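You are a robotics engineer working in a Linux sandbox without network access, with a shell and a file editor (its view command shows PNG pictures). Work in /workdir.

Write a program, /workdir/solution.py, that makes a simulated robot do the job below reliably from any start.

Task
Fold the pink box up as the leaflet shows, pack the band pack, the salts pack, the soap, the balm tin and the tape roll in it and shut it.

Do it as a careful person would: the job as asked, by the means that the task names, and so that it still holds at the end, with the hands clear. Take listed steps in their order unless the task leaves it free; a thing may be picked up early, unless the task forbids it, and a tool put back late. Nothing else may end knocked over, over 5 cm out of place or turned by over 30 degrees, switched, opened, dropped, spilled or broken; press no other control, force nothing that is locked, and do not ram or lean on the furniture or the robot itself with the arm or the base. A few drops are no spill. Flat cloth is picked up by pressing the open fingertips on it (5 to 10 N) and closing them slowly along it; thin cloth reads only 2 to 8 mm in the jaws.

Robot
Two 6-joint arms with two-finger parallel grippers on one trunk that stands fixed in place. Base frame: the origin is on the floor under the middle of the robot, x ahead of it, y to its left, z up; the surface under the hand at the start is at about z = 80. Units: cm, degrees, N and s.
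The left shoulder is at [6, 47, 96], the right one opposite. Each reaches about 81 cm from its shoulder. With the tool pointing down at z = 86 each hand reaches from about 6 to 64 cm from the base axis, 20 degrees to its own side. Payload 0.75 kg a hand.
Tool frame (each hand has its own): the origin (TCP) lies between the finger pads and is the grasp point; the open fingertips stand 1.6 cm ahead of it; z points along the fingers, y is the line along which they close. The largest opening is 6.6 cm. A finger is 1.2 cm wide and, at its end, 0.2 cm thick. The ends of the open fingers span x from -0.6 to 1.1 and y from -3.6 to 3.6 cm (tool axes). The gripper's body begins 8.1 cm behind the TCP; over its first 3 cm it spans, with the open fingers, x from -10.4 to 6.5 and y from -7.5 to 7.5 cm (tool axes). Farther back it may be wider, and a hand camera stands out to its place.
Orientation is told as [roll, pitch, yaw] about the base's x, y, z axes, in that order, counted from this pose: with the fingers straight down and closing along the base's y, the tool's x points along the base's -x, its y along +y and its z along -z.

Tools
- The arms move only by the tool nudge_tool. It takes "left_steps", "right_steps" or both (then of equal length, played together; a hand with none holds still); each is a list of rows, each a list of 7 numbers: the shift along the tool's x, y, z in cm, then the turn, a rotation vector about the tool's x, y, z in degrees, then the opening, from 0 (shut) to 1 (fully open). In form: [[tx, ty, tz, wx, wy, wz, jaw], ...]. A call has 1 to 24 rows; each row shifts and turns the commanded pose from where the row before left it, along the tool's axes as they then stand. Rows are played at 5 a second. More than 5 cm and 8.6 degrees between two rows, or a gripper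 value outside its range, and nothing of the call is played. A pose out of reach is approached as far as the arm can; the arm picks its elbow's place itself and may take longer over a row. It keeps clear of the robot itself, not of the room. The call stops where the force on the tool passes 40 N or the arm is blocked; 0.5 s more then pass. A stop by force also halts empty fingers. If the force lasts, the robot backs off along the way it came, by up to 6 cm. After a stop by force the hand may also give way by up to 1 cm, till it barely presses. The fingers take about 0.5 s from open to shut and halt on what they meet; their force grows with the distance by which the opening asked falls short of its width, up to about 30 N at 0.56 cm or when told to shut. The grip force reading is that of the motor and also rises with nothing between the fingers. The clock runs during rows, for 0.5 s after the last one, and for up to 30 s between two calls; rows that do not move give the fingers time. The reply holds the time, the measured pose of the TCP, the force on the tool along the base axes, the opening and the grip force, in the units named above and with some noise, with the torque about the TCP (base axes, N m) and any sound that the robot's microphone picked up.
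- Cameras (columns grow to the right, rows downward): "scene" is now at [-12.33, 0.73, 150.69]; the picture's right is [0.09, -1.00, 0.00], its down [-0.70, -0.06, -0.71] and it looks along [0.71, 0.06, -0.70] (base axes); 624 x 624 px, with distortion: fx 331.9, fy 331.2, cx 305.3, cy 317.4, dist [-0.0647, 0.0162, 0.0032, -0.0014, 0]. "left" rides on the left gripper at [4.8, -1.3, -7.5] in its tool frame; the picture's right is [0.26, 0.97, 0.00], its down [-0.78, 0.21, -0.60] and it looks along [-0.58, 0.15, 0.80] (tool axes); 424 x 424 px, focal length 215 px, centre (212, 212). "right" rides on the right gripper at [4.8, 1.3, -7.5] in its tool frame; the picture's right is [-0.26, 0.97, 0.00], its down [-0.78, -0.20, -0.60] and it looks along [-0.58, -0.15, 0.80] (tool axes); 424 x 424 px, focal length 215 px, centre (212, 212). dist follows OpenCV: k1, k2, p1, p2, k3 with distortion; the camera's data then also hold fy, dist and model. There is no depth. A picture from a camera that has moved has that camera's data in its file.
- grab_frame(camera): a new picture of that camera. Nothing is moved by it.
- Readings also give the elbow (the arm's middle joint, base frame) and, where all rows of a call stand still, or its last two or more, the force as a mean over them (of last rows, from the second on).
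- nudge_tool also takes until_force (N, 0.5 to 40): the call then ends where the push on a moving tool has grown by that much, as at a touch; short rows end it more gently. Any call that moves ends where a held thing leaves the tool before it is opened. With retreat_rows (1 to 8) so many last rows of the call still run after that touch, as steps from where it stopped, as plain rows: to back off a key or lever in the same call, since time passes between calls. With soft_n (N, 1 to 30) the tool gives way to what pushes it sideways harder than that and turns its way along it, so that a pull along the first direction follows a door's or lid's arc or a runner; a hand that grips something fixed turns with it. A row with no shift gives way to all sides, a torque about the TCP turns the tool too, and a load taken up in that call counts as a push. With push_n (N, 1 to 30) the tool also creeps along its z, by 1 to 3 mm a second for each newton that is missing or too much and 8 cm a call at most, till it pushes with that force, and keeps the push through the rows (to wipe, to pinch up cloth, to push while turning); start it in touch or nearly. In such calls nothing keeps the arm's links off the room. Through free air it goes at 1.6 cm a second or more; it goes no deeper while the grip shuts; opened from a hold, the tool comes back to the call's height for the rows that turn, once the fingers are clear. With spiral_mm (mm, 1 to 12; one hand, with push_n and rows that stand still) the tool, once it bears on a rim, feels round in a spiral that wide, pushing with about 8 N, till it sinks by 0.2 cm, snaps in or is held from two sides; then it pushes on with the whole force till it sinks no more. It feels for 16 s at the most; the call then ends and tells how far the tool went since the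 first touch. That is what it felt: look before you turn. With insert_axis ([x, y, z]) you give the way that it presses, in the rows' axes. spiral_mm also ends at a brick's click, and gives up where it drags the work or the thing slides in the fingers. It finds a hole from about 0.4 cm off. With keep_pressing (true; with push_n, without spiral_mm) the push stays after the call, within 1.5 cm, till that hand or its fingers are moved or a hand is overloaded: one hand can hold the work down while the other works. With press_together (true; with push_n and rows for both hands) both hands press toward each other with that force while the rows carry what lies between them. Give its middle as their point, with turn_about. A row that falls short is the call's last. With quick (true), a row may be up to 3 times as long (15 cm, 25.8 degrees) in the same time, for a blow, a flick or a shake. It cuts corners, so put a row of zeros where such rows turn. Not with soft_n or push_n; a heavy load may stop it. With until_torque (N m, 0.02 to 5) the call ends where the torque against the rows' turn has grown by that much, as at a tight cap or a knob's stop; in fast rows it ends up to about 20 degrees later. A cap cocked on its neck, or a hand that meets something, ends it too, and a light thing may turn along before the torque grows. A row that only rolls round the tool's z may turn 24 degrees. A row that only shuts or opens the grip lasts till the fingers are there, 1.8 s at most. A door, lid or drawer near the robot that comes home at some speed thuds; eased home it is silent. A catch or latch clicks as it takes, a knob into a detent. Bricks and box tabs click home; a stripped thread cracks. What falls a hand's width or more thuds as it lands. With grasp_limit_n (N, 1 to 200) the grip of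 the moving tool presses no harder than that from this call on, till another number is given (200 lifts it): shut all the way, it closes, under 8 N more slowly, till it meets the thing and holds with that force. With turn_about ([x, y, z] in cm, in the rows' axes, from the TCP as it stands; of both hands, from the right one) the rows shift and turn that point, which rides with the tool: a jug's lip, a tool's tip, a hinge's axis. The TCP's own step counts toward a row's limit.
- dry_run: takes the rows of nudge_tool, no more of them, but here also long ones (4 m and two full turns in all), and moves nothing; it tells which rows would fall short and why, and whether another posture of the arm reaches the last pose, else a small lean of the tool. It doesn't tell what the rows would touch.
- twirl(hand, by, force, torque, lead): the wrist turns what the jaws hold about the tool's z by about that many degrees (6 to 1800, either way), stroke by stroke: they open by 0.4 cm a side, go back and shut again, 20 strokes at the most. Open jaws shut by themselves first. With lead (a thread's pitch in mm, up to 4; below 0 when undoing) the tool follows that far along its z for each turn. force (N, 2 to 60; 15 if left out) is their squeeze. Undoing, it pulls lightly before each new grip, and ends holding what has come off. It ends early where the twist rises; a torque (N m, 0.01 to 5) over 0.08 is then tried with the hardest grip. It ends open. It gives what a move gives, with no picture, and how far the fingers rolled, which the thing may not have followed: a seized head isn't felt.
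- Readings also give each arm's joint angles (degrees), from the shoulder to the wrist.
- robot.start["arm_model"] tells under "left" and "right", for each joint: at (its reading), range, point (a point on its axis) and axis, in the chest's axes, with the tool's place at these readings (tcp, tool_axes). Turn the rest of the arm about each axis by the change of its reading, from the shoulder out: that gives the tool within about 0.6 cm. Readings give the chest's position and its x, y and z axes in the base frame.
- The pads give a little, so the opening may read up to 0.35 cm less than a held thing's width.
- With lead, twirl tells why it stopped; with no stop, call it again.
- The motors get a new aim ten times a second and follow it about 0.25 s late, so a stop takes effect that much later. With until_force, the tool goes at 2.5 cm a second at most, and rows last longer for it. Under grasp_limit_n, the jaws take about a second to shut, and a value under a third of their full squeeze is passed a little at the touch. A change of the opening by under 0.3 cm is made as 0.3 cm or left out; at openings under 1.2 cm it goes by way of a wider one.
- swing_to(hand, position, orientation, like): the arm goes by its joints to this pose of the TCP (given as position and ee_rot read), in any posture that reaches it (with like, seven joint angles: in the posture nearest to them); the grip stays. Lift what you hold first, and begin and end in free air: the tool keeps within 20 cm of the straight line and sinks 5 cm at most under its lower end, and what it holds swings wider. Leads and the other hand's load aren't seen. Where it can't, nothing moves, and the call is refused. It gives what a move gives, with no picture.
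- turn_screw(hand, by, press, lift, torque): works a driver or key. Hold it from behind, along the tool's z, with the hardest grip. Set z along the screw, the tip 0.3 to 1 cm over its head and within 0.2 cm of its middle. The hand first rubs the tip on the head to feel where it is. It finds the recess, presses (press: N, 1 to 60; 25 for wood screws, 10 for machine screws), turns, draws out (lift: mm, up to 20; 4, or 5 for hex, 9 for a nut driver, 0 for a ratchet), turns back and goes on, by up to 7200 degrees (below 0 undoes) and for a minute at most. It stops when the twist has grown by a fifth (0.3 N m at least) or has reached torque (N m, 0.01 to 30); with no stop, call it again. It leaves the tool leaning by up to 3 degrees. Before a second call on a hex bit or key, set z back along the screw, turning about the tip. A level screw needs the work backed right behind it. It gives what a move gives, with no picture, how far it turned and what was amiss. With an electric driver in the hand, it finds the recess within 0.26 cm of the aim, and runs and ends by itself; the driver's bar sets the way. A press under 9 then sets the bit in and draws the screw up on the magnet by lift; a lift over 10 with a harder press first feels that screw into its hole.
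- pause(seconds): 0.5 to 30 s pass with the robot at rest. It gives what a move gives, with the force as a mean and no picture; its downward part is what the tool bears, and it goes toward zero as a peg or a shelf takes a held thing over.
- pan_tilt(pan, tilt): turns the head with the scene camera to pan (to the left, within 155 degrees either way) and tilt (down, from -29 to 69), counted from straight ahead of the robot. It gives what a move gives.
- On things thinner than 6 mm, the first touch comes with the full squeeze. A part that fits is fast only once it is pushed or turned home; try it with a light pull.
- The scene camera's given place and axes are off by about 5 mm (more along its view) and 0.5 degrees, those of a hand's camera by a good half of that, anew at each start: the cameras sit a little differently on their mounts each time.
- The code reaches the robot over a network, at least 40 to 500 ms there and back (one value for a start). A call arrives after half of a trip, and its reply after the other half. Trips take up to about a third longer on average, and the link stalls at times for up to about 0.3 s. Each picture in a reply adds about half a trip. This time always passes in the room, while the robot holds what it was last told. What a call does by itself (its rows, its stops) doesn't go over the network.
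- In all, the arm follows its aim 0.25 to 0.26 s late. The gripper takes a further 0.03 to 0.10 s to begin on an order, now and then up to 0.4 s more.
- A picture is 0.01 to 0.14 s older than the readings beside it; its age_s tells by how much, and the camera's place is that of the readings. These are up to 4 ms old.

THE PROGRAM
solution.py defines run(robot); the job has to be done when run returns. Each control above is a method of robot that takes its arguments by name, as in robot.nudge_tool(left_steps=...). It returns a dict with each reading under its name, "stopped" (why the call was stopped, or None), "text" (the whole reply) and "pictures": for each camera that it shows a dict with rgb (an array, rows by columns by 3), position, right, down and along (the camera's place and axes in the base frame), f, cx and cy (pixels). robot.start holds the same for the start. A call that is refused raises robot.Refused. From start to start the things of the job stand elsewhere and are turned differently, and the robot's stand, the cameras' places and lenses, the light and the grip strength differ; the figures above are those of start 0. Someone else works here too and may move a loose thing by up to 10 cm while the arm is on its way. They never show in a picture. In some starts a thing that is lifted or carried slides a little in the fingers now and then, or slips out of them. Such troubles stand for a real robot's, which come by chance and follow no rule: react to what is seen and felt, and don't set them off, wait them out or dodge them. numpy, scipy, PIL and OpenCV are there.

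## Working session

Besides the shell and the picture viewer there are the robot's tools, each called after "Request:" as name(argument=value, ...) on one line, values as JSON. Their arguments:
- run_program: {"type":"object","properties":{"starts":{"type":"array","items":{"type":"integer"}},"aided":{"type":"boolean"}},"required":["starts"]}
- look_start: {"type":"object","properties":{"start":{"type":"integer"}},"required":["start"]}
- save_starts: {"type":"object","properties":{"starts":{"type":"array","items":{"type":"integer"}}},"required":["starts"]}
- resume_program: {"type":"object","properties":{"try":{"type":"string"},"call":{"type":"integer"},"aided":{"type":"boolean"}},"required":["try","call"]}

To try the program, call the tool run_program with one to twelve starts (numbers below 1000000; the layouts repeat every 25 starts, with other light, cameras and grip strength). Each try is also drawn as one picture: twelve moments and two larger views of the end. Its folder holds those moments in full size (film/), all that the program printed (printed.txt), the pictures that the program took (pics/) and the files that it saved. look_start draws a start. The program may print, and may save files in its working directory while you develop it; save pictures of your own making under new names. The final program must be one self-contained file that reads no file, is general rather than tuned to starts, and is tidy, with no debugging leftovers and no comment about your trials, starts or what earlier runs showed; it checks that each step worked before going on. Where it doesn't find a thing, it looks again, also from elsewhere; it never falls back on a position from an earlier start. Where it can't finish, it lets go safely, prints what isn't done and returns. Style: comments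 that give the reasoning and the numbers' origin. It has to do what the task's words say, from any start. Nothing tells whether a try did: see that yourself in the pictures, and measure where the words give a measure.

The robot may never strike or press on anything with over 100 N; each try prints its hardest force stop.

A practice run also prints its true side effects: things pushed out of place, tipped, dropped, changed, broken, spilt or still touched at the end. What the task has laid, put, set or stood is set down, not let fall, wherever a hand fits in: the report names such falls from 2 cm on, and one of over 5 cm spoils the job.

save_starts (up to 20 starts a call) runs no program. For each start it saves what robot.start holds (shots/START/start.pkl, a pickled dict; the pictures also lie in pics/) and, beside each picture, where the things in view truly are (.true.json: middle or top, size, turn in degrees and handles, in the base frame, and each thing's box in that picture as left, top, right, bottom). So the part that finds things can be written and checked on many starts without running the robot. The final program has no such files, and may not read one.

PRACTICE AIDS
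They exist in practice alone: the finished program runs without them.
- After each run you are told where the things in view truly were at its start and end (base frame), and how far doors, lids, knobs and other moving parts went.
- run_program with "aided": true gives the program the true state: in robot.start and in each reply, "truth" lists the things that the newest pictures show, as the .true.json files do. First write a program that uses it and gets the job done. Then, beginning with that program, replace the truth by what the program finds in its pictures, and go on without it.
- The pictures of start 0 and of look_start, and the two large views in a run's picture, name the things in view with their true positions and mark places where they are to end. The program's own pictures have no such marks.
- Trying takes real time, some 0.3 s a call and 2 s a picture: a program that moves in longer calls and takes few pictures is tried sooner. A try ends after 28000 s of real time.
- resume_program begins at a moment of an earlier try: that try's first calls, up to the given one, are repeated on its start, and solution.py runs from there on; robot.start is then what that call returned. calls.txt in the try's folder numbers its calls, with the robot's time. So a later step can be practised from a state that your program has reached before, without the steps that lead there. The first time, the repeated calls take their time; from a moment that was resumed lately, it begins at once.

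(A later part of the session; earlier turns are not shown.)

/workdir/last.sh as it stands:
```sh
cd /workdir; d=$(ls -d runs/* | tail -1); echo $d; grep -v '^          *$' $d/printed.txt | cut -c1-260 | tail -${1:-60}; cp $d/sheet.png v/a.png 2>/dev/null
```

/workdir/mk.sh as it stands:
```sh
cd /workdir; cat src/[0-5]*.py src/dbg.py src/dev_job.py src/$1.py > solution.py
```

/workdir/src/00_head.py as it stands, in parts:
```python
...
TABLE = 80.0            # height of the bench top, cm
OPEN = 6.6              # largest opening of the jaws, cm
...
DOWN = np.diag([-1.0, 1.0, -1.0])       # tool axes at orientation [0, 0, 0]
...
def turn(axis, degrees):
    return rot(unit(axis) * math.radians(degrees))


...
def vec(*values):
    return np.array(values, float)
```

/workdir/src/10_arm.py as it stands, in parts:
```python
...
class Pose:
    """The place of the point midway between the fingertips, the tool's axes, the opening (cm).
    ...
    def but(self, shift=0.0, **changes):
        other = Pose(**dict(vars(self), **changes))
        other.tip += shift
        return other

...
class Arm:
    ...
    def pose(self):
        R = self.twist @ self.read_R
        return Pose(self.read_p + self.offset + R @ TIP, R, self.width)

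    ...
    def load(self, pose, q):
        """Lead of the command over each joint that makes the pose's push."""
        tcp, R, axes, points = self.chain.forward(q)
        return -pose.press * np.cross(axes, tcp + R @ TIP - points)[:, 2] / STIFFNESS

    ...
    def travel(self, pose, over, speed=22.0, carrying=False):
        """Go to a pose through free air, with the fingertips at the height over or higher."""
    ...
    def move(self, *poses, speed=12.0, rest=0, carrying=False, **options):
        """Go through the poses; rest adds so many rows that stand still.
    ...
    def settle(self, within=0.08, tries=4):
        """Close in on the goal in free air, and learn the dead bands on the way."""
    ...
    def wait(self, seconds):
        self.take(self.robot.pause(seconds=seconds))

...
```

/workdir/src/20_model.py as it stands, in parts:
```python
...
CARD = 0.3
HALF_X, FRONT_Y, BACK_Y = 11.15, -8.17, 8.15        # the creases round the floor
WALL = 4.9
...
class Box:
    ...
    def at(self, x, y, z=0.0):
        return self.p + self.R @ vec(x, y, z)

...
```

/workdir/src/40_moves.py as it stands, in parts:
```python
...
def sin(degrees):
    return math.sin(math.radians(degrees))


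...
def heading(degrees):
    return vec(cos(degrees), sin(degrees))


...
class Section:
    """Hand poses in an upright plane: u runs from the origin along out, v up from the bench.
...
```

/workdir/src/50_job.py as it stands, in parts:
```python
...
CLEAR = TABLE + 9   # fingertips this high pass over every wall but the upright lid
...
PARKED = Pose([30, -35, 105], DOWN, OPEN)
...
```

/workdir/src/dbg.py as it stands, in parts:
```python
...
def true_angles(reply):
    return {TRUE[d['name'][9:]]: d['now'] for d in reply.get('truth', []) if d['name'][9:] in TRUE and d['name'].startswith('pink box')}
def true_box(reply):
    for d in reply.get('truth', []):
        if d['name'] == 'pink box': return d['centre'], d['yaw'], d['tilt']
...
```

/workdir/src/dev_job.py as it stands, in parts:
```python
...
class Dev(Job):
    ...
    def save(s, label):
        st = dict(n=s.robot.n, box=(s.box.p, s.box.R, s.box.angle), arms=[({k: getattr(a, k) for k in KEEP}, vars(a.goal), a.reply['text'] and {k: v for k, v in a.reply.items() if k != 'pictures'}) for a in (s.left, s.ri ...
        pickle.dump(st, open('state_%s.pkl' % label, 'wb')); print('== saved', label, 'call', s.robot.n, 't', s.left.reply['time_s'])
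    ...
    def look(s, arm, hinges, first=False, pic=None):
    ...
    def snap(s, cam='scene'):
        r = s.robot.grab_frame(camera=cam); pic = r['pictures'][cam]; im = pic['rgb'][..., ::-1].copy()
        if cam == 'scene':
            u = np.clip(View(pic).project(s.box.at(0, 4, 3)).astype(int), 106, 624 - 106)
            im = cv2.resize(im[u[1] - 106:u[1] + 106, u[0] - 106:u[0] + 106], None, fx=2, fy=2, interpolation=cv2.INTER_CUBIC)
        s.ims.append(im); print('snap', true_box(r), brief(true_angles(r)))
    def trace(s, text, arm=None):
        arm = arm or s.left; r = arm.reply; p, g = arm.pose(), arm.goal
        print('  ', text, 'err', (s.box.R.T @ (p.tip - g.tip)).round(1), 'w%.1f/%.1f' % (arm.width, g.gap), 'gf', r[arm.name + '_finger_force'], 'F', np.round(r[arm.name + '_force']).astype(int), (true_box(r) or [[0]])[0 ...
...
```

View /workdir/v/a.png

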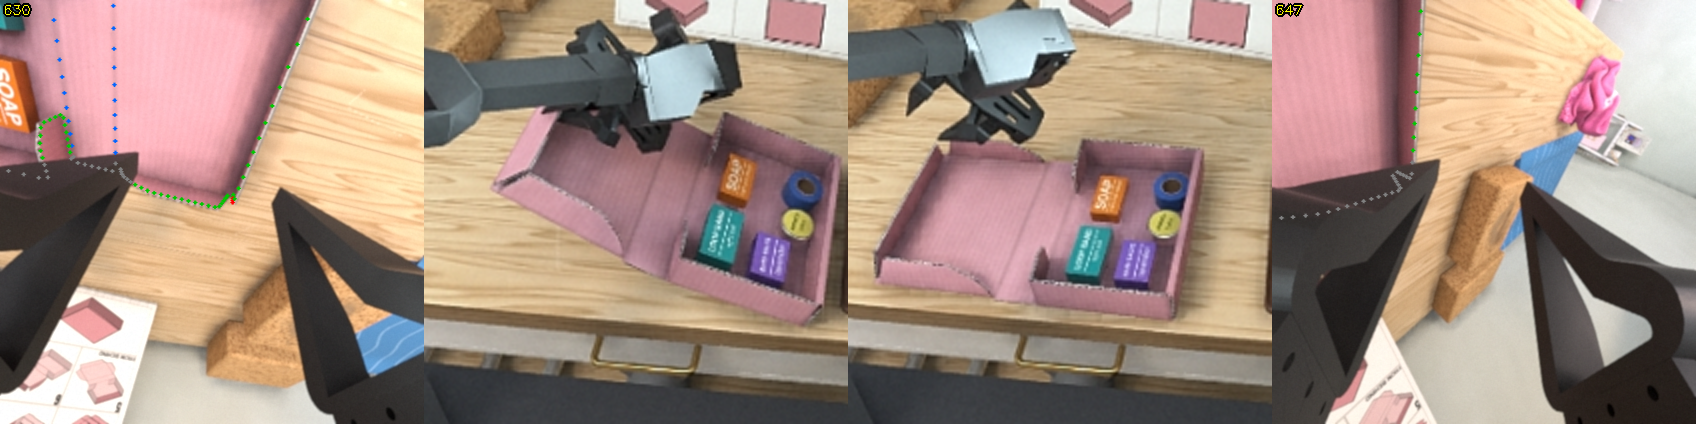

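```bash
cd /workdir && for r in 039 040 041 043; do echo "## $r"; grep -v '^  *$' runs/${r}_start16/printed.txt | cut -c1-210 | head -24; done; ls runs/039_start16
```

```text
## 039
look 458 q0.67 30 tw [-2.6 -0.1  4.9] box [46.1 24.2] 3.1 ([46.1, 24.2], 3.0) side-=91
look 466 q0.77 33 tw [-2.3  0.2  4.8] box [39.9 22.3] 0.1 ([39.9, 22.3], 0.0) side-=91
-1 14.685457404181541
look 469 q0.83 86 tw [-1.8 -1.5  1.3] box [39.9 22.3] 0.1 ([39.9, 22.3], 0.0) 
   notch err [-0.   0.4 -0.4] w2.2/2.0 gf 8.3 F [ -8 -15  18] [40.1, 23.0] 
snap ([40.1, 23.0, 80.2], 1.0, 0) side-=91 top=95 front=90 inner=85 backE-=74 side+=90 backE+=73 wing-=103
-1 19.246524093014983
look 477 q0.50 13 tw [-2.3  0.2  4.8] box [40.1 22.9] 1.0 ([40.1, 23.0], 1.0) flap=100
lift 10 ([40.1, 23.0, 80.2], 1.0, 0) {'back': 6.1, 'lid': 8.7, 'flap': 101.9, 'wing-': 103.2, 'wing+': 96.5, 'back ear-': None}
lift 20 ([40.1, 23.1, 80.3], 1.0, 1) {'back': 8.8, 'lid': 19.0, 'flap': 104.5, 'wing-': 103.2, 'wing+': 96.5, 'back ear-': None}
lift 30 ([40.1, 23.1, 80.3], 1.0, 1) {'back': 8.8, 'lid': 36.5, 'flap': 101.0, 'wing-': 103.2, 'wing+': 96.5, 'back ear-': None}
lift 42 ([40.0, 23.2, 80.2], 1.0, 0) {'back': 8.5, 'lid': 60.4, 'flap': 81.6, 'wing-': 103.2, 'wing+': 96.5, 'back ear-': None}
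snap ([40.0, 23.2, 80.2], 1.0, 0) flap=81 top=95 front=90 inner=85 lid=61 side-=90 wing-=103 wing+=96 back=8 backE-=74 backE+=73
free ([40.0, 23.3, 80.5], 1.0, 3) {'back': -3.4, 'lid': 29.2, 'flap': 97.8, 'wing-': 103.1, 'wing+': 96.5, 'back ear-': 74.2}
snap ([40.0, 23.3, 80.5], 1.0, 3) top=95 front=90 inner=85 flap=98 side-=90 lid=29 wing-=103 wing+=96 backE-=74 back=-3 backE+=73
== saved raised call 489 t 972.7
## 040
1 12.929318718389041 [ 0.02 -0.91  0.42]
-1 12.684311424738624 [-0.02  0.91 -0.42]
look 492 q0.59 55 tw [-2.7 -0.3  4.3] box [39.9 23.3] 1.3 ([40.0, 23.3], 1.0) lid=29
lift 15 ([40.0, 23.4, 81.5], 1.0, 9) {'back': -1.7, 'lid': 20.7, 'flap': 97.8, 'wing-': None, 'wing+': 90.3, 'back ear-': 74.1}
lift 30 ([40.0, 23.3, 81.5], 1.0, 9) {'back': -2.8, 'lid': 30.4, 'flap': 97.8, 'wing-': None, 'wing+': 89.6, 'back ear-': 74.1}
lift 45 ([40.1, 23.2, 81.7], 1.0, 11) {'back': 1.5, 'lid': 36.3, 'flap': 97.8, 'wing-': None, 'wing+': 90.0, 'back ear-': None}
lift 60 ([40.2, 22.9, 81.9], 0.0, 13) {'back': 5.5, 'lid': 44.9, 'flap': 97.8, 'wing-': None, 'wing+': 89.6, 'back ear-': None}
lift 75 ([40.2, 22.7, 81.9], -1.0, 13) {'back': 8.8, 'lid': 66.1, 'flap': 97.8, 'wing-': None, 'wing+': 89.2, 'back ear-': None}
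lift 85 ([40.2, 22.7, 82.1], -1.0, 14) {'back': 8.9, 'lid': 85.6, 'flap': 97.8, 'wing-': None, 'wing+': 89.7, 'back ear-': None}
snap ([40.2, 22.7, 82.1], -1.0, 14) wing+=90 backE+=73 front=90 inner=85 top=95 side-=90 lid=86 side+=90 back=9
   STOP 503 stopped in row 5 (right hand): the held thing left the tool; the commanded pose is now the measured one
back ([39.6, 22.9, 82.2], 2.0, 14) {'back': -6.2, 'lid': 65.3, 'flap': 97.8, 'wing-': None, 'wing+': 91.5, 'back ear-': None}
   STOP 505 stopped in row 1 (right hand): the held thing left the tool; the commanded pose is now the measured one
free ([39.3, 23.2, 82.9], 4.0, 20) {'back': -2.9, 'lid': 35.2, 'flap': 97.8, 'wing-': None, 'wing+': 91.5, 'back ear-': None}
snap ([39.3, 23.2, 82.9], 4.0, 20) front=90 inner=85 wing+=92 top=95 side-=90 backE+=73 lid=35 flap=98 back=-3
== saved raised call 508 t 1006.2
## 041
look 457 q0.88 114 tw [-2.1  0.3  4.2] box [46.2 24.2] 3.1 ([46.1, 24.2], 3.0) back ear-=74 side-=91
   ear err [-0.4 -0.  -0. ] w0.4/0.3 gf 0.0 F [0 1 5] [42.9, 21.0] backE-=135
look 466 q0.84 128 tw [-2.4  0.4  4.4] box [44.  21.9] -9.1 ([43.9, 21.9], -9.0) back ear-=79 side-=90
   ear err [-0.4 -0.2  0.1] w0.3/0.3 gf 2.9 F [ 3 -3  9] [40.7, 19.7] backE-=141
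look 475 q0.86 129 tw [-2.6  0.7  4.6] box [41.6 20.5] -21.1 ([41.6, 20.5], -21.0) back ear-=83 side-=90
   STOP 477 stopped in row 24 (left hand): the held thing left the tool; the commanded pose is now the measured one
   ear err [-0.1 -0.1  0.2] w0.2/0.3 gf 29.6 F [-13   3  22] [38.6, 19.4] backE-=140
look 484 q0.89 132 tw [-2.6  0.9  4.6] box [38.6 19.3] -34.9 ([38.6, 19.3], -35.0) back ear-=84 side-=90
   ear err [-0.2 -0.6  0.2] w0.3/0.3 gf 2.2 F [ 2 -3 12] [35.5, 18.9] backE-=144
look 493 q0.90 132 tw [-2.5  1.   4.2] box [36.4 19.2] -44.9 ([36.4, 19.2], -45.0) back ear-=85 side-=90
   ear err [-0.1 -0.7  0.2] w0.3/0.3 gf 3.9 F [ 1 -3 13] [33.4, 19.1] backE-=145
Traceback (most recent call last):
  File "solution.py", line 1207, in run
    try: script(J)
         ~~~~~~^^^
  File "solution.py", line 1216, in script
    J.fold_ear('back ear-', 86)
    ~~~~~~~~~~^^^^^^^^^^^^^^^^^
  File "solution.py", line 994, in fold_ear
    raise Trouble("the %s would not fold" % name)
<run_path>.Trouble: the back ear- would not fold

## 043
look 489 q0.90 77 tw [-1.8 -1.5  2.3] box [40.  22.4] -1.0 ([40.0, 22.4], -1.0) 
   notch err [-0.4 -0.8 -2.9] w2.1/2.2 gf 0.1 F [ 0  0 14] [39.8, 21.3] 
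== saved notch call 494 t 966.0
look 496 q0.05 5 tw [-2.2  0.1  4. ] box [39.8 21.4] -1.0 ([39.8, 21.3], -1.0) wing+=96
lift 15 ([40.0, 21.1, 82.1], -2.0, 14) {'back': -12.7, 'lid': 7.0, 'flap': 99.7, 'wing-': None, 'wing+': 90.4, 'back ear-': None}
lift 30 ([40.0, 21.1, 82.1], -2.0, 14) {'back': -12.8, 'lid': 21.0, 'flap': 99.7, 'wing-': None, 'wing+': 90.2, 'back ear-': None}
lift 45 ([40.1, 21.0, 82.1], -3.0, 14) {'back': -10.0, 'lid': 34.0, 'flap': 99.7, 'wing-': None, 'wing+': 89.6, 'back ear-': None}
lift 60 ([40.2, 20.9, 82.2], -3.0, 15) {'back': -12.5, 'lid': 59.9, 'flap': 99.7, 'wing-': None, 'wing+': 89.1, 'back ear-': None}
lift 75 ([40.2, 20.9, 82.2], -3.0, 15) {'back': -11.5, 'lid': 92.9, 'flap': None, 'wing-': None, 'wing+': 89.5, 'back ear-': None}
   STOP 504 stopped in row 2 (right hand): the held thing left the tool; the commanded pose is now the measured one
   STOP 505 stopped in row 1 (right hand): the held thing left the tool; the commanded pose is now the measured one
lift 85 ([39.3, 20.5, 82.5], -6.0, 15) {'back': -7.5, 'lid': 107.4, 'flap': None, 'wing-': None, 'wing+': 87.1, 'back ear-': None}
snap ([39.3, 20.5, 82.5], -6.0, 15) wing+=87 backE+=98 inner=84 front=90 top=95 side-=91 lid=107 side+=90 back=-8 flap=100
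   STOP 509 stopped in row 5 (right hand): the held thing left the tool; the commanded pose is now the measured one
back ([39.2, 21.2, 82.0], -2.0, 13) {'back': -15.2, 'lid': 76.9, 'flap': 99.2, 'wing-': None, 'wing+': 89.4, 'back ear-': None}
   STOP 511 stopped in row 1 (right hand): the held thing left the tool; the commanded pose is now the measured one
free ([39.2, 21.1, 82.5], -3.0, 16) {'back': -13.7, 'lid': 42.1, 'flap': 99.2, 'wing-': None, 'wing+': 89.4, 'back ear-': 92.9}
snap ([39.2, 21.1, 82.5], -3.0, 16) front=90 inner=84 wing+=89 top=95 side-=91 backE+=98 lid=42 flap=99 backE-=93 back=-14
== saved raised call 514 t 1019.6
calls.txt
film
film.png
log.pkl
pics
printed.txt
sheet.png
solution.py
state_raised.pkl
```

```bash
cd /workdir
cat > src/x10.py <<'E'
def script(J):
    J.load('045_start16', 'packed')
    L, R = J.left, J.right
    def ang(t):
        a = true_angles(J.robot.last); print(t, true_box(J.robot.last), {k: a.get(k) for k in ('back', 'lid', 'flap', 'wing-', 'wing+') if k in a}, np.round(L.reply['left_force']))
    PX = -3.0
    def sec(): return Section(J.box.at(PX, BACK_Y), J.box.R @ Y, -1)
    def corner(b, l): return vec(0, CARD / 2) + WALL * heading(b) + 15.29 * heading(b + l)
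    def hold(b, l, gap=0.0, f=100):
        tilt = min(b + l + f - 90, 68)
        uv = corner(b, l) + 2.0 * heading(tilt + 90) - gap / 2 * heading(tilt)
        return sec().pose(*uv, tilt, gap)
    def stop(y, z): return Pose(J.box.at(PX, FRONT_Y + y, z), J.box.R @ turn(Z, 90) @ turn(Y, -40) @ DOWN, OPEN)
    L.travel(sec().pose(12, 15, 0, OPEN), CLEAR)
    R.travel(stop(-5, 9), CLEAR); J.look(R, [])
    R.move(stop(-1.8, 2.8)); R.settle(0.2, 2); R.move(stop(0.1, 2.8), speed=3); J.trace('stop', R)
    J.look(L, ['flap'])
    L.move(hold(0, 0, 4).but(4 * Z)); L.settle(0.2, 2)
    L.move(hold(0, 0, 4)); L.move(hold(0, 0), rest=3, grasp_limit_n=12); ang('gripped')
    path = ((4, 8), (5, 20), (6, 32), (8, 44), (9, 56), (10, 68))
    for bl in path:
        L.move(hold(*bl), speed=6); ang('lift %d %d' % bl)
    J.snap(); L.wait(8)
    L.move(hold(6, 56), hold(2, 46), hold(0, 38), speed=8); ang('back'); L.move(hold(0, 36, 4))
    L.move(L.goal.but(-5 * L.goal.R[:, 2])); ang('free'); J.snap()
    L.travel(sec().pose(12, 24, 0, OPEN), TABLE + 20); J.look(L, ['back', 'lid', 'flap']); J.save('raised')
    b0, l0 = J.box.angle['back'], J.box.angle['lid']
    def notch(b, l, tilt, gap=3.0, d=None, off=0.0, press=0.0):
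        alpha = tilt + 180 - b - l
        d = gap * sin(100 - alpha) / sin(80) if d is None else d
        uv = corner(b, l) - (d - CARD / 2) * heading(b + l) + (CARD / 2 + off) * heading(b + l - 90)
        return sec().pose(*(uv - gap * heading(tilt)), tilt, gap, press)
    L.travel(notch(b0, l0, -70, OPEN, -4, 2.5), TABLE + 20)
    J.snap('left')
    L.move(notch(b0, l0, -70, OPEN, 1.3, 1.2), speed=8); L.move(notch(b0, l0 + 3, -70), speed=4); ang('behind'); J.snap()
    for b, l in ((8, 48), (20, 54), (35, 59), (50, 64), (62, 66), (74, 68), (84, 72), (87, 78)):
        L.move(notch(b, l, max(-70, b + l - 130)), speed=8); ang('push %.0f %.0f' % (b, l))
        if b == 50:
            J.snap(); R.move(stop(-4, 4)); R.travel(PARKED, TABLE + 6); J.save('half')
    J.snap(); J.snap('left')
    L.move(notch(88, 80, 8, 5.0, 2.4), speed=4); ang('turned')
    for l in (85, 90):
        L.move(notch(90, l, 5, 5.0, 2.4), speed=3, rest=2); ang('down %.0f' % l)
    L.move(notch(90, 90, 5, 5.0, 2.4, press=8), rest=3); ang('pressed'); J.snap()
    L.move(notch(90, 85, 5, 5.0, 2.4), notch(90, 70, 5, 5.0, 2.4), speed=4); ang('off')
    L.move(L.goal.but(10 * Z)); L.wait(5); J.snap(); J.snap('left')
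E
sh mk.sh x10
```

```text
(no output)
```

Request:
resume_program(try="runs/045_start16", call=628, aided=true)

```text
start 16: the program ran to its end; ended at 1254 s after 55 calls; force stops 0; side effects: none; picture: runs/047_start16/film.png
truly, at the start (base frame, cm): pink box middle [49.6, 24.3, 80.1], turned -3.0 degrees; band pack middle [48.5, -4.4, 81.5], turned -87.0 degrees; pink box inside top [49.6, 24.5, 80.3], turned -3.0 degrees; salts pack middle [41.1, -4.2, 81.6], turned -94.0 degrees; soap middle [33.8, -4.3, 81.3], turned -88.0 degrees; balm tin middle [45.0, -14.2, 81.3], turned -90.0 degrees; tape roll middle [36.5, -14.2, 81.6], turned -90.0 degrees; dark goods tray middle [41.0, -9.0, 80.5], turned -90.0 degrees; add key middle [58.1, -10.5, 85.9], slid to -0.0 (shut 0.0, open 0.2); start key middle [58.1, -14.5, 85.9], slid to -0.0 (shut 0.0, open 0.2); pink box left front ear middle [35.4, 14.3, 80.1], turned to -0.0 degrees (shut 90.0, open 0.0); pink box left side middle [36.0, 25.0, 80.1], turned to 0.0 degrees (shut 90.0, open 0.0); clear key middle [58.1, -18.5, 85.9], slid to -0.0 (shut 0.0, open 0.2); hold timer middle [57.5, -14.5, 82.9], turned -90.0 degrees; pink box left back ear middle [36.6, 35.6, 80.1], turned to 0.0 degrees (shut 90.0, open 0.0); strap ring middle [54.7, -24.5, 80.2], turned 0.0 degrees
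truly, at the end (base frame, cm): pink box middle [39.8, 23.4, 80.2], turned -1.0 degrees; band pack middle [35.5, 27.2, 81.4], turned -1.0 degrees; pink box inside top [39.8, 23.5, 80.3], turned -1.0 degrees; salts pack middle [34.3, 21.2, 81.5], turned 0.0 degrees; soap middle [44.4, 26.7, 81.3], turned -1.0 degrees; balm tin middle [40.5, 20.6, 81.3], turned -7.0 degrees; tape roll middle [46.0, 20.6, 81.6], turned -18.0 degrees; pink box wall top middle [39.6, 15.5, 85.0], turned to 94.9 degrees (shut 90.0, open 0.0); pink box inner wall middle [39.6, 15.9, 82.6], turned to 84.3 degrees (shut 90.0, open 0.0); pink box front wall middle [39.6, 15.2, 82.6], turned to 89.5 degrees (shut 90.0, open 0.0); pink box left side middle [28.7, 23.6, 82.6], turned to 91.3 degrees (shut 90.0, open 0.0); pink box right side middle [50.9, 23.2, 82.6], turned to 89.8 degrees (shut 90.0, open 0.0); pink box left back ear middle [31.6, 31.6, 82.5], turned to 85.6 degrees (shut 90.0, open 0.0); pink box right back ear middle [48.3, 30.9, 82.6], turned to 91.8 degrees (shut 90.0, open 0.0); pink box back wall middle [40.0, 34.0, 80.1], turned to 0.0 degrees (shut 90.0, open 0.0); pink box left lid wing middle [29.9, 41.8, 86.5], turned to 103.1 degrees (shut 90.0, open 0.0)
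truly, parts that move: add key slides from 0 (shut) to 2 (open) mm: -0 at the start, -0 to -0 on the way, -0 at the end; start key slides from 0 (shut) to 2 (open) mm: -0 at the start, -0 to -0 on the way, -0 at the end; pink box left front ear turns from 90 (shut) to 0 (open) degrees: -0 at the start, -0 to -0 on the way, -0 at the end; pink box left side turns from 90 (shut) to 0 (open) degrees: 0 at the start, 0 to 91.3 on the way, 91.3 at the end; clear key slides from 0 (shut) to 2 (open) mm: -0 at the start, -0 to -0 on the way, -0 at the end; pink box left back ear turns from 90 (shut) to 0 (open) degrees: 0 at the start, 0 to 85.6 on the way, 85.6 at the end; pink box right side turns from 90 (shut) to 0 (open) degrees: 89.7 at the start, 89.7 to 89.8 on the way, 89.8 at the end; pink box wall top turns from 90 (shut) to 0 (open) degrees: 94.9 at the start, 94.9 to 94.9 on the way, 94.9 at the end
```

```bash
sh /workdir/last.sh
```

```text
runs/047_start16
look 631 q0.78 90 tw [-2.4 -1.1  1.7] box [40.1 22.1] -1.8 ([40.1, 22.1], -2.0) 
   stop err [ 0.3  0.2 -0.3] w6.6/6.6 gf 0.0 F [ -9 -16   1] [40.0, 23.3] 
look 636 q0.83 71 tw [-2.6  0.4  4.4] box [40.  23.3] -2.1 ([40.0, 23.3], -2.0) flap=100
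gripped ([40.0, 23.3, 80.2], -2.0, 0) {'back': 0.0, 'lid': -0.0, 'flap': 99.8, 'wing-': 103.1, 'wing+': 96.5} [4. 0. 2.]
lift 4 8 ([40.0, 23.3, 80.2], -2.0, 0) {'back': 5.7, 'lid': 5.3, 'flap': 101.5, 'wing-': 103.1, 'wing+': 96.5} [ 1.  2. -7.]
lift 5 20 ([39.9, 23.3, 80.2], -2.0, 0) {'back': 10.9, 'lid': 11.0, 'flap': 104.1, 'wing-': 103.1, 'wing+': 96.5} [-7.  7.  0.]
lift 6 32 ([39.9, 23.3, 80.2], -2.0, 0) {'back': 14.1, 'lid': 19.1, 'flap': 106.8, 'wing-': 103.1, 'wing+': 96.5} [-5. 10.  3.]
lift 8 44 ([39.9, 23.3, 80.2], -2.0, 0) {'back': 9.9, 'lid': 39.2, 'flap': 105.7, 'wing-': 103.1, 'wing+': 96.5} [-5.  9.  3.]
lift 9 56 ([39.9, 23.3, 80.2], -2.0, 0) {'back': 6.5, 'lid': 56.3, 'flap': 98.0, 'wing-': 103.1, 'wing+': 96.5} [-6.  8.  3.]
lift 10 68 ([39.8, 23.3, 80.2], -2.0, 0) {'back': 3.7, 'lid': 73.0, 'flap': 84.1, 'wing-': 103.1, 'wing+': 96.5} [-3.  8.  2.]
snap ([39.8, 23.3, 80.2], -2.0, 0) flap=84 front=90 top=95 lid=73 wing-=103 side-=91 wing+=96 backE-=86 back=4
back ([39.8, 23.3, 80.2], -2.0, 0) {'back': -0.0, 'lid': 37.7, 'flap': 101.9, 'wing-': 103.1, 'wing+': 96.5} [ 6. -2. -1.]
free ([39.8, 23.3, 80.2], -2.0, 0) {'back': 0.0, 'lid': 37.4, 'flap': 100.3, 'wing-': 103.1, 'wing+': 96.5} [ 0.  0. -5.]
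snap ([39.8, 23.3, 80.2], -2.0, 0) front=90 top=95 flap=100 lid=37 wing-=103 side-=91 wing+=96 side+=90
look 655 q0.95 79 tw [-2.6 -0.1  3.5] box [39.7 23.3] -1.7 ([39.8, 23.3], -2.0) back=0 lid=37 flap=100
== saved raised call 655 t 1212.9
snap ([39.8, 23.3, 80.2], -2.0, 0) front=90 top=95 inner=84 flap=100 side-=91 lid=37 wing-=103 side+=90 backE-=86
behind ([39.8, 23.3, 80.2], -2.0, 0) {'lid': 37.4, 'flap': 100.3, 'wing-': 103.1, 'wing+': 96.5} [1. 1. 3.]
snap ([39.8, 23.3, 80.2], -2.0, 0) flap=100 front=90 top=95 inner=84 lid=37 wing-=103 side-=91 wing+=96 side+=90
push 8 48 ([39.8, 23.3, 80.2], -2.0, 0) {'lid': 52.3, 'flap': 100.3, 'wing-': 103.1, 'wing+': 96.5} [ 8.  6. -5.]
push 20 54 ([39.8, 23.3, 80.2], -2.0, 0) {'lid': 66.0, 'flap': 100.3, 'wing-': 103.1, 'wing+': 96.5} [ 8.  4. -2.]
push 35 59 ([39.8, 23.4, 80.2], -1.0, 0) {'lid': 84.5, 'flap': 100.3, 'wing-': 103.1, 'wing+': 96.5} [ 1.  2. -5.]
push 50 64 ([39.8, 23.4, 80.2], -1.0, 0) {'back': 0.0, 'wing-': 103.1} [-8.  4. -2.]
snap ([39.8, 23.4, 80.2], -1.0, 0) front=90 top=95 inner=84 side-=91 backE-=86 side+=90 backE+=92 wing-=103
== saved half call 667 t 1225.6
push 62 66 ([39.8, 23.4, 80.2], -1.0, 0) {'back': 0.0, 'wing-': 103.1} [-7.  5. -2.]
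push 74 68 ([39.8, 23.4, 80.2], -1.0, 0) {'back': 0.0, 'wing-': 103.1} [-6.  7. -2.]
push 84 72 ([39.8, 23.4, 80.2], -1.0, 0) {'back': 0.0, 'wing-': 103.1} [-6.  8. -0.]
push 87 78 ([39.8, 23.4, 80.2], -1.0, 0) {'back': 0.0, 'wing-': 103.1} [-6. 10.  0.]
snap ([39.8, 23.4, 80.2], -1.0, 0) top=95 inner=84 front=90 side-=91 backE-=86 side+=90 backE+=92 wing-=103
snap ([39.8, 23.4, 80.2], -1.0, 0) top=95 inner=84 front=90 side-=91 backE-=86 side+=90 backE+=92 wing-=103
turned ([39.8, 23.4, 80.2], -1.0, 0) {'back': 0.0, 'wing-': 103.1} [  8. -10.  -1.]
down 85 ([39.8, 23.4, 80.2], -1.0, 0) {'back': 0.0} [ 0. -1.  4.]
down 90 ([39.8, 23.4, 80.2], -1.0, 0) {'back': 0.0} [-1. -0.  3.]
pressed ([39.8, 23.4, 80.2], -1.0, 0) {'back': 0.0} [ 4. -4.  1.]
snap ([39.8, 23.4, 80.2], -1.0, 0) top=95 inner=84 front=90 side-=91 side+=90 backE-=86 backE+=92
off ([39.8, 23.4, 80.2], -1.0, 0) {'back': 0.0, 'wing-': 103.1} [-0. -0. -6.]
snap ([39.8, 23.4, 80.2], -1.0, 0) top=95 inner=84 front=90 side-=91 side+=90 backE-=86 backE+=92 wing-=103
snap ([39.8, 23.4, 80.2], -1.0, 0) top=95 inner=84 front=90 side-=91 side+=90 backE-=86 backE+=92 wing-=103
```

View /workdir/v/a.png

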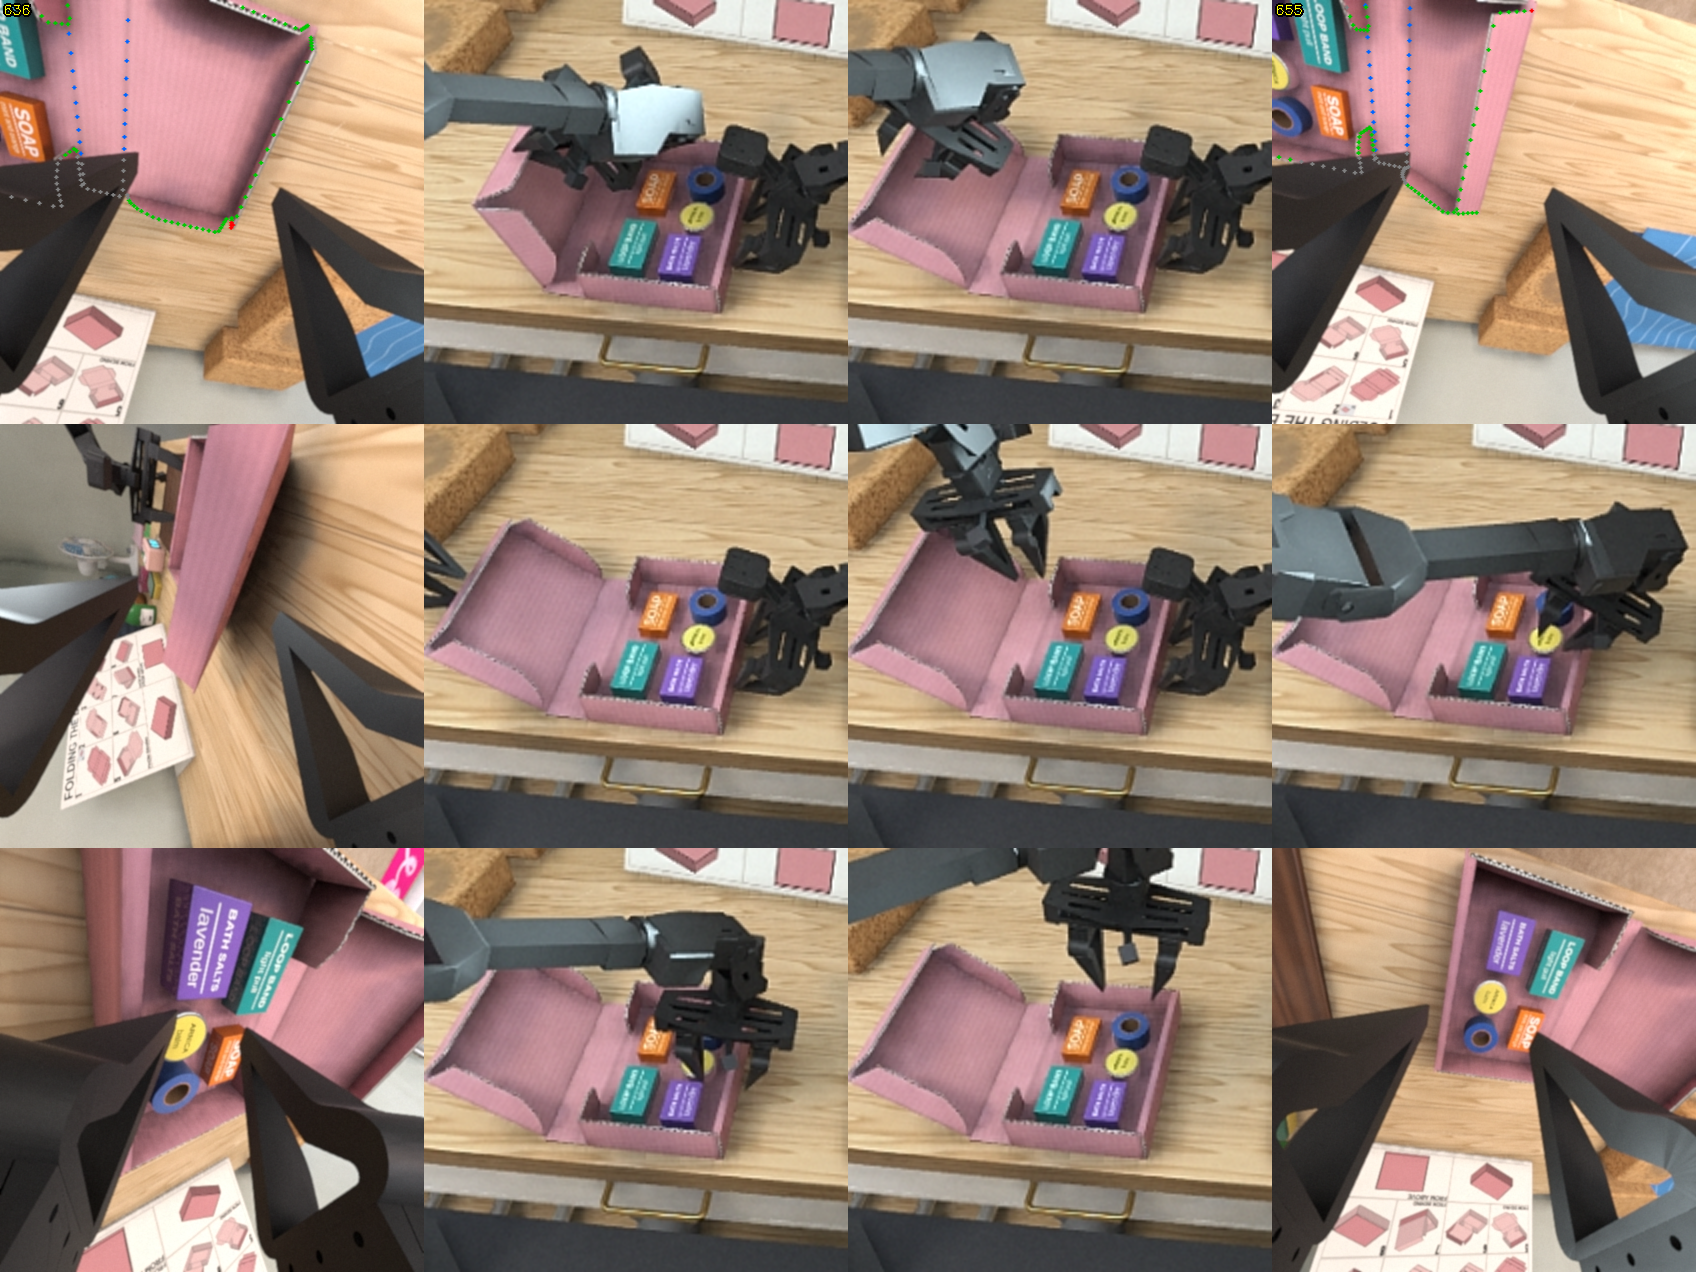

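```bash
cd /workdir && sed -i "s/J.load('045_start16', 'packed')/J.load('042_start16', 'ears2')/; s/speed=8); ang('push %.0f %.0f' % (b, l))/speed=8); J.robot.grab_frame(camera='scene'); ang('push %.0f %.0f' % (b, l))/; s/('back', 'lid', 'flap', 'wing-', 'wing+') if/('back', 'lid', 'flap', 'wing-', 'wing+', 'back ear-', 'back ear+') if/" src/x10.py && sh mk.sh x10
```

```text
(no output)
```

Request:
resume_program(try="runs/042_start16", call=485, aided=true)

```text
start 16: the program ran to its end; ended at 1051 s after 63 calls; force stops 0; side effects: none; picture: runs/048_start16/film.png
truly, at the start (base frame, cm): pink box middle [49.6, 24.3, 80.1], turned -3.0 degrees; band pack middle [48.5, -4.4, 81.5], turned -87.0 degrees; pink box inside top [49.6, 24.5, 80.3], turned -3.0 degrees; salts pack middle [41.1, -4.2, 81.6], turned -94.0 degrees; soap middle [33.8, -4.3, 81.3], turned -88.0 degrees; balm tin middle [45.0, -14.2, 81.3], turned -90.0 degrees; tape roll middle [36.5, -14.2, 81.6], turned -90.0 degrees; dark goods tray middle [41.0, -9.0, 80.5], turned -90.0 degrees; add key middle [58.1, -10.5, 85.9], slid to -0.0 (shut 0.0, open 0.2); start key middle [58.1, -14.5, 85.9], slid to -0.0 (shut 0.0, open 0.2); pink box left front ear middle [35.4, 14.3, 80.1], turned to -0.0 degrees (shut 90.0, open 0.0); pink box left side middle [36.0, 25.0, 80.1], turned to 0.0 degrees (shut 90.0, open 0.0); clear key middle [58.1, -18.5, 85.9], slid to -0.0 (shut 0.0, open 0.2); hold timer middle [57.5, -14.5, 82.9], turned -90.0 degrees; pink box left back ear middle [36.6, 35.6, 80.1], turned to 0.0 degrees (shut 90.0, open 0.0); strap ring middle [54.7, -24.5, 80.2], turned 0.0 degrees
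truly, at the end (base frame, cm): pink box middle [39.7, 9.3, 80.2], turned 0.0 degrees; band pack middle [48.5, -4.4, 81.5], turned -87.0 degrees; pink box inside top [39.7, 9.5, 80.3], turned 0.0 degrees; salts pack middle [41.1, -4.2, 81.6], turned -94.0 degrees; soap middle [33.8, -4.3, 81.3], turned -88.0 degrees; balm tin middle [45.0, -14.2, 81.3], turned -90.0 degrees; tape roll middle [36.5, -14.2, 81.6], turned -90.0 degrees; pink box lid flap middle [39.5, 31.1, 92.4], turned to 100.4 degrees (shut 90.0, open 0.0); pink box left lid wing middle [29.3, 26.4, 87.2], turned to 103.1 degrees (shut 90.0, open 0.0); pink box lid middle [39.5, 27.6, 85.7], turned to 46.9 degrees (shut 90.0, open 0.0); pink box left back ear middle [31.3, 16.9, 82.5], turned to 92.6 degrees (shut 90.0, open 0.0); pink box back wall middle [39.6, 19.9, 80.2], turned to -0.1 degrees (shut 90.0, open 0.0); pink box right lid wing middle [50.0, 26.6, 87.3], turned to 96.6 degrees (shut 90.0, open 0.0); pink box right back ear middle [48.1, 16.9, 82.6], turned to 97.3 degrees (shut 90.0, open 0.0); pink box left side middle [28.6, 9.2, 82.6], turned to 91.3 degrees (shut 90.0, open 0.0); pink box wall top middle [39.8, 1.5, 85.0], turned to 94.9 degrees (shut 90.0, open 0.0)
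truly, parts that move: add key slides from 0 (shut) to 2 (open) mm: -0 at the start, -0 to -0 on the way, -0 at the end; start key slides from 0 (shut) to 2 (open) mm: -0 at the start, -0 to -0 on the way, -0 at the end; pink box left front ear turns from 90 (shut) to 0 (open) degrees: -0 at the start, -0 to -0 on the way, -0 at the end; pink box left side turns from 90 (shut) to 0 (open) degrees: 0 at the start, 0 to 91.3 on the way, 91.3 at the end; clear key slides from 0 (shut) to 2 (open) mm: -0 at the start, -0 to -0 on the way, -0 at the end; pink box left back ear turns from 90 (shut) to 0 (open) degrees: 0 at the start, 0 to 127.4 on the way, 92.6 at the end; pink box right back ear turns from 90 (shut) to 0 (open) degrees: 97.4 at the start, 97.2 to 97.4 on the way, 97.3 at the end; pink box right side turns from 90 (shut) to 0 (open) degrees: 89.7 at the start, 89.7 to 89.8 on the way, 89.8 at the end
```

```bash
sh /workdir/last.sh | tr -d "'"
```

```text
runs/048_start16
look 488 q0.91 103 tw [-2.4 -1.3  2.3] box [40.  22.4] -1.0 ([40.0, 22.4], -1.0) 
   stop err [ 0.1  0.4 -1.2] w6.4/6.6 gf 0.1 F [ -9 -15   2] [40.1, 23.7] 
look 493 q0.86 79 tw [-2.7 -0.9  3.9] box [40.1 23.7] -1.9 ([40.1, 23.7], -2.0) flap=100
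gripped ([40.1, 23.7, 80.2], -2.0, 0) {back: 0.0, lid: 0.0, flap: 99.8, wing-: 103.1, wing+: 96.5} [ 7.  1. -4.]
lift 4 8 ([40.1, 23.7, 80.3], -1.0, 1) {back: 4.3, lid: 4.3, flap: 103.1, wing-: 103.1, wing+: 96.5} [ 0.  3. -7.]
lift 5 20 ([39.8, 23.6, 80.2], -1.0, 0) {back: 9.8, lid: 10.3, flap: 106.7, wing-: 103.1, wing+: 96.5} [-6.  7.  2.]
lift 6 32 ([39.6, 23.5, 80.2], -2.0, 0) {back: 13.4, lid: 18.5, flap: 109.1, wing-: 103.1, wing+: 96.5} [-4. 10.  2.]
lift 8 44 ([39.7, 23.5, 80.2], -2.0, 0) {back: 6.6, lid: 41.6, flap: 107.4, wing-: 103.1, wing+: 96.5} [-5. 10.  5.]
lift 9 56 ([39.7, 23.5, 80.2], -2.0, 0) {back: 2.6, lid: 59.8, flap: 99.7, wing-: 103.1, wing+: 96.5, back ear-: 93.0} [-7.  9.  5.]
lift 10 68 ([39.6, 23.5, 80.2], -1.0, 0) {back: 0.2, lid: 76.7, flap: 85.3, wing-: 103.1, wing+: 96.5, back ear-: 93.0} [-5. 10.  6.]
snap ([39.6, 23.5, 80.2], -1.0, 0) flap=85 front=90 top=95 lid=77 wing-=103 side-=91 wing+=96 backE-=93 side+=90
back ([39.7, 23.6, 80.2], -1.0, 0) {back: -0.0, lid: 36.8, flap: 102.4, wing-: 103.1, wing+: 96.5, back ear-: 93.0} [ 7. -3. -2.]
free ([39.7, 23.6, 80.2], -1.0, 0) {back: -0.0, lid: 36.7, flap: 100.3, wing-: 103.1, wing+: 96.5, back ear-: 93.0} [ 1.  1. -6.]
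snap ([39.7, 23.6, 80.2], -1.0, 0) front=90 top=95 flap=100 lid=37 wing-=103 side-=91 wing+=96 side+=90 backE-=93
look 512 q0.95 77 tw [-2.4 -0.4  3.6] box [39.7 23.7] -0.9 ([39.7, 23.6], -1.0) back=-0 lid=37 flap=100
== saved raised call 512 t 1008.1
snap ([39.7, 23.6, 80.2], -1.0, 0) front=90 inner=84 top=95 flap=100 side-=91 lid=37 wing-=103 side+=90 backE-=93
behind ([39.7, 23.6, 80.2], -1.0, 0) {lid: 36.7, flap: 100.3, wing-: 103.1, wing+: 96.5} [ 7.  5. -4.]
snap ([39.7, 23.6, 80.2], -1.0, 0) flap=100 front=90 inner=84 top=95 lid=37 wing-=103 side-=91 wing+=96 side+=90
push 8 48 ([39.8, 23.6, 80.2], -2.0, 0) {lid: 53.7, flap: 100.3, wing-: 103.1, wing+: 96.5} [ 6.  5. -4.]
push 20 54 ([39.7, 23.7, 80.3], -1.0, 1) {lid: 67.6, flap: 100.3, wing-: 103.1, wing+: 96.5} [ 6.  3. -2.]
push 35 59 ([39.5, 23.8, 80.7], -1.0, 4) {lid: 84.3, flap: 100.3, wing-: 103.1, wing+: 96.5, back ear-: 93.0} [ 3.  1. -4.]
push 50 64 ([39.3, 23.8, 80.7], 0.0, 4) {lid: 101.3, flap: 100.3, wing-: 106.1, wing+: 101.2, back ear-: 127.1} [-7.  6. -1.]
snap ([39.3, 23.8, 80.7], 0.0, 4) front=90 flap=100 inner=84 top=95 lid=101 wing-=106 side-=91 wing+=101 backE-=127
== saved half call 528 t 1021.5
push 62 66 ([39.7, 9.3, 80.2], 0.0, 0) {back: -0.1, lid: 46.9, flap: 100.4, wing-: 103.1, wing+: 96.6, back ear-: 92.6, back ear+: 97.3} [-6.  6. -2.]
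push 74 68 ([39.7, 9.3, 80.2], 0.0, 0) {back: -0.1, lid: 46.9, flap: 100.4, wing-: 103.1, wing+: 96.6, back ear-: 92.6, back ear+: 97.3} [-7.  7. -1.]
push 84 72 ([39.7, 9.3, 80.2], 0.0, 0) {back: -0.1, lid: 46.9, flap: 100.4, wing-: 103.1, wing+: 96.6, back ear-: 92.6, back ear+: 97.3} [-6.  9.  0.]
push 87 78 ([39.7, 9.3, 80.2], 0.0, 0) {back: -0.1, lid: 46.9, flap: 100.4, wing-: 103.1, wing+: 96.6, back ear-: 92.6, back ear+: 97.3} [-7.  9.  0.]
snap ([39.7, 9.3, 80.2], 0.0, 0) backE-=93 lid=47 wing-=103 backE+=97 side-=91 flap=100 wing+=97 top=95
snap ([39.7, 9.3, 80.2], 0.0, 0) backE-=93 lid=47 wing-=103 backE+=97 side-=91 flap=100 wing+=97 top=95
turned ([39.7, 9.3, 80.2], 0.0, 0) {back: -0.1, lid: 46.9, flap: 100.4, wing-: 103.1, wing+: 96.6, back ear-: 92.6, back ear+: 97.3} [  7. -10.  -2.]
down 85 ([39.7, 9.3, 80.2], 0.0, 0) {back: -0.1, lid: 46.9, flap: 100.4, wing-: 103.1, back ear-: 92.6, back ear+: 97.3} [ 0. -1.  3.]
down 90 ([39.7, 9.3, 80.2], 0.0, 0) {back: -0.1, lid: 46.9, wing-: 103.1, back ear-: 92.6, back ear+: 97.3} [-1.  2.  2.]
pressed ([39.7, 9.3, 80.2], 0.0, 0) {back: -0.1, lid: 46.9, wing-: 103.1, back ear-: 92.6, back ear+: 97.3} [ 6. -8. -2.]
snap ([39.7, 9.3, 80.2], 0.0, 0) backE-=93 side-=91 lid=47 backE+=97 wing-=103 inner=84 top=95 front=90
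off ([39.7, 9.3, 80.2], 0.0, 0) {back: -0.1, lid: 46.9, flap: 100.4, wing-: 103.1, wing+: 96.6, back ear-: 92.6, back ear+: 97.3} [ 0. -1. -5.]
snap ([39.7, 9.3, 80.2], 0.0, 0) flap=100 wing-=103 lid=47 backE-=93 wing+=97 backE+=97 side-=91 top=95
snap ([39.7, 9.3, 80.2], 0.0, 0) flap=100 wing-=103 lid=47 backE-=93 wing+=97 backE+=97 side-=91 top=95
```

```bash
cd /workdir && cat > src/x10.py <<'E'
def script(J):
    J.load('047_start16', 'raised')
    L, R = J.left, J.right
    def ang(t):
        a = true_angles(J.robot.last); print(t, true_box(J.robot.last), {k: a.get(k) for k in ('back', 'lid', 'flap', 'wing-', 'wing+', 'back ear-') if k in a}, np.round(L.reply['left_force']), 'err', (L.pose().tip - L.goal.tip).round(1))
    PX = -3.0
    def sec(): return Section(J.box.at(PX, BACK_Y), J.box.R @ Y, -1)
    def corner(b, l): return vec(0, CARD / 2) + WALL * heading(b) + 15.29 * heading(b + l)
    b0, l0 = J.box.angle['back'], J.box.angle['lid']
    def notch(b, l, tilt, gap=3.0, d=None, off=0.0, press=0.0):
        alpha = tilt + 180 - b - l
        d = gap * sin(100 - alpha) / sin(80) if d is None else d
        uv = corner(b, l) - (d - CARD / 2) * heading(b + l) + (CARD / 2 + off) * heading(b + l - 90)
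        return sec().pose(*(uv - gap * heading(tilt)), tilt, gap, press)
    L.travel(notch(b0, l0, -70, OPEN, -4, 2.5), TABLE + 20)
    J.look(L, [])
    L.move(notch(b0, l0, -70, OPEN, 2.5, 1.2), speed=8); ang('near'); J.snap('left'); L.move(notch(b0, l0 + 5, -70, 5, 2.5), speed=4); ang('behind'); J.snap('left')
    for b, l in ((8, 48), (20, 54), (35, 59), (50, 64)):
        L.move(notch(b, l, max(-70, b + l - 130), 5, 2.5), speed=8); ang('push %.0f %.0f' % (b, l)); J.snap('left'); J.snap()
E
sh mk.sh x10
```

```text
(no output)
```

Request:
resume_program(try="runs/047_start16", call=655, aided=true)

```text
start 16: the program ran to its end; ended at 1228 s after 18 calls; force stops 0; side effects: kit box front is still touched; kit box lid is still touched; picture: runs/049_start16/film.png
truly, at the start (base frame, cm): pink box middle [49.6, 24.3, 80.1], turned -3.0 degrees; band pack middle [48.5, -4.4, 81.5], turned -87.0 degrees; pink box inside top [49.6, 24.5, 80.3], turned -3.0 degrees; salts pack middle [41.1, -4.2, 81.6], turned -94.0 degrees; soap middle [33.8, -4.3, 81.3], turned -88.0 degrees; balm tin middle [45.0, -14.2, 81.3], turned -90.0 degrees; tape roll middle [36.5, -14.2, 81.6], turned -90.0 degrees; dark goods tray middle [41.0, -9.0, 80.5], turned -90.0 degrees; add key middle [58.1, -10.5, 85.9], slid to -0.0 (shut 0.0, open 0.2); start key middle [58.1, -14.5, 85.9], slid to -0.0 (shut 0.0, open 0.2); pink box left front ear middle [35.4, 14.3, 80.1], turned to -0.0 degrees (shut 90.0, open 0.0); pink box left side middle [36.0, 25.0, 80.1], turned to 0.0 degrees (shut 90.0, open 0.0); clear key middle [58.1, -18.5, 85.9], slid to -0.0 (shut 0.0, open 0.2); hold timer middle [57.5, -14.5, 82.9], turned -90.0 degrees; pink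 box left back ear middle [36.6, 35.6, 80.1], turned to 0.0 degrees (shut 90.0, open 0.0); strap ring middle [54.7, -24.5, 80.2], turned 0.0 degrees
truly, at the end (base frame, cm): pink box middle [39.8, 23.4, 80.2], turned -1.0 degrees; band pack middle [35.2, 26.2, 81.4], turned 10.0 degrees; pink box inside top [39.8, 23.5, 80.3], turned -1.0 degrees; salts pack middle [34.3, 21.2, 81.5], turned 0.0 degrees; soap middle [44.6, 25.8, 81.3], turned -14.0 degrees; balm tin middle [40.5, 20.6, 81.3], turned -7.0 degrees; tape roll middle [46.0, 20.6, 81.6], turned -18.0 degrees; pink box front wall middle [39.6, 15.2, 82.6], turned to 89.5 degrees (shut 90.0, open 0.0); pink box wall top middle [39.6, 15.5, 85.0], turned to 94.9 degrees (shut 90.0, open 0.0); pink box inner wall middle [39.6, 15.9, 82.6], turned to 84.3 degrees (shut 90.0, open 0.0); pink box lid flap middle [39.9, 28.1, 94.7], turned to 100.3 degrees (shut 90.0, open 0.0); pink box lid middle [40.0, 32.9, 88.9], turned to 93.5 degrees (shut 90.0, open 0.0); pink box left lid wing middle [29.7, 31.3, 88.4], turned to 104.3 degrees (shut 90.0, open 0.0); pink box left side middle [28.7, 23.6, 82.6], turned to 91.3 degrees (shut 90.0, open 0.0); pink box right lid wing middle [50.3, 30.9, 88.4], turned to 100.8 degrees (shut 90.0, open 0.0); pink box left back ear middle [31.0, 29.7, 82.5], turned to 125.6 degrees (shut 90.0, open 0.0)
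truly, parts that move: add key slides from 0 (shut) to 2 (open) mm: -0 at the start, -0 to -0 on the way, -0 at the end; start key slides from 0 (shut) to 2 (open) mm: -0 at the start, -0 to -0 on the way, -0 at the end; pink box left front ear turns from 90 (shut) to 0 (open) degrees: -0 at the start, -0 to 89.6 on the way, 89.6 at the end; pink box left side turns from 90 (shut) to 0 (open) degrees: 0 at the start, 0 to 91.3 on the way, 91.3 at the end; clear key slides from 0 (shut) to 2 (open) mm: -0 at the start, -0 to -0 on the way, -0 at the end; pink box left back ear turns from 90 (shut) to 0 (open) degrees: 0 at the start, 0 to 125.6 on the way, 125.6 at the end; pink box right side turns from 90 (shut) to 0 (open) degrees: 89.7 at the start, 89.7 to 89.8 on the way, 89.8 at the end; pink box wall top turns from 90 (shut) to 0 (open) degrees: 94.9 at the start, 94.9 to 94.9 on the way, 94.9 at the end
```

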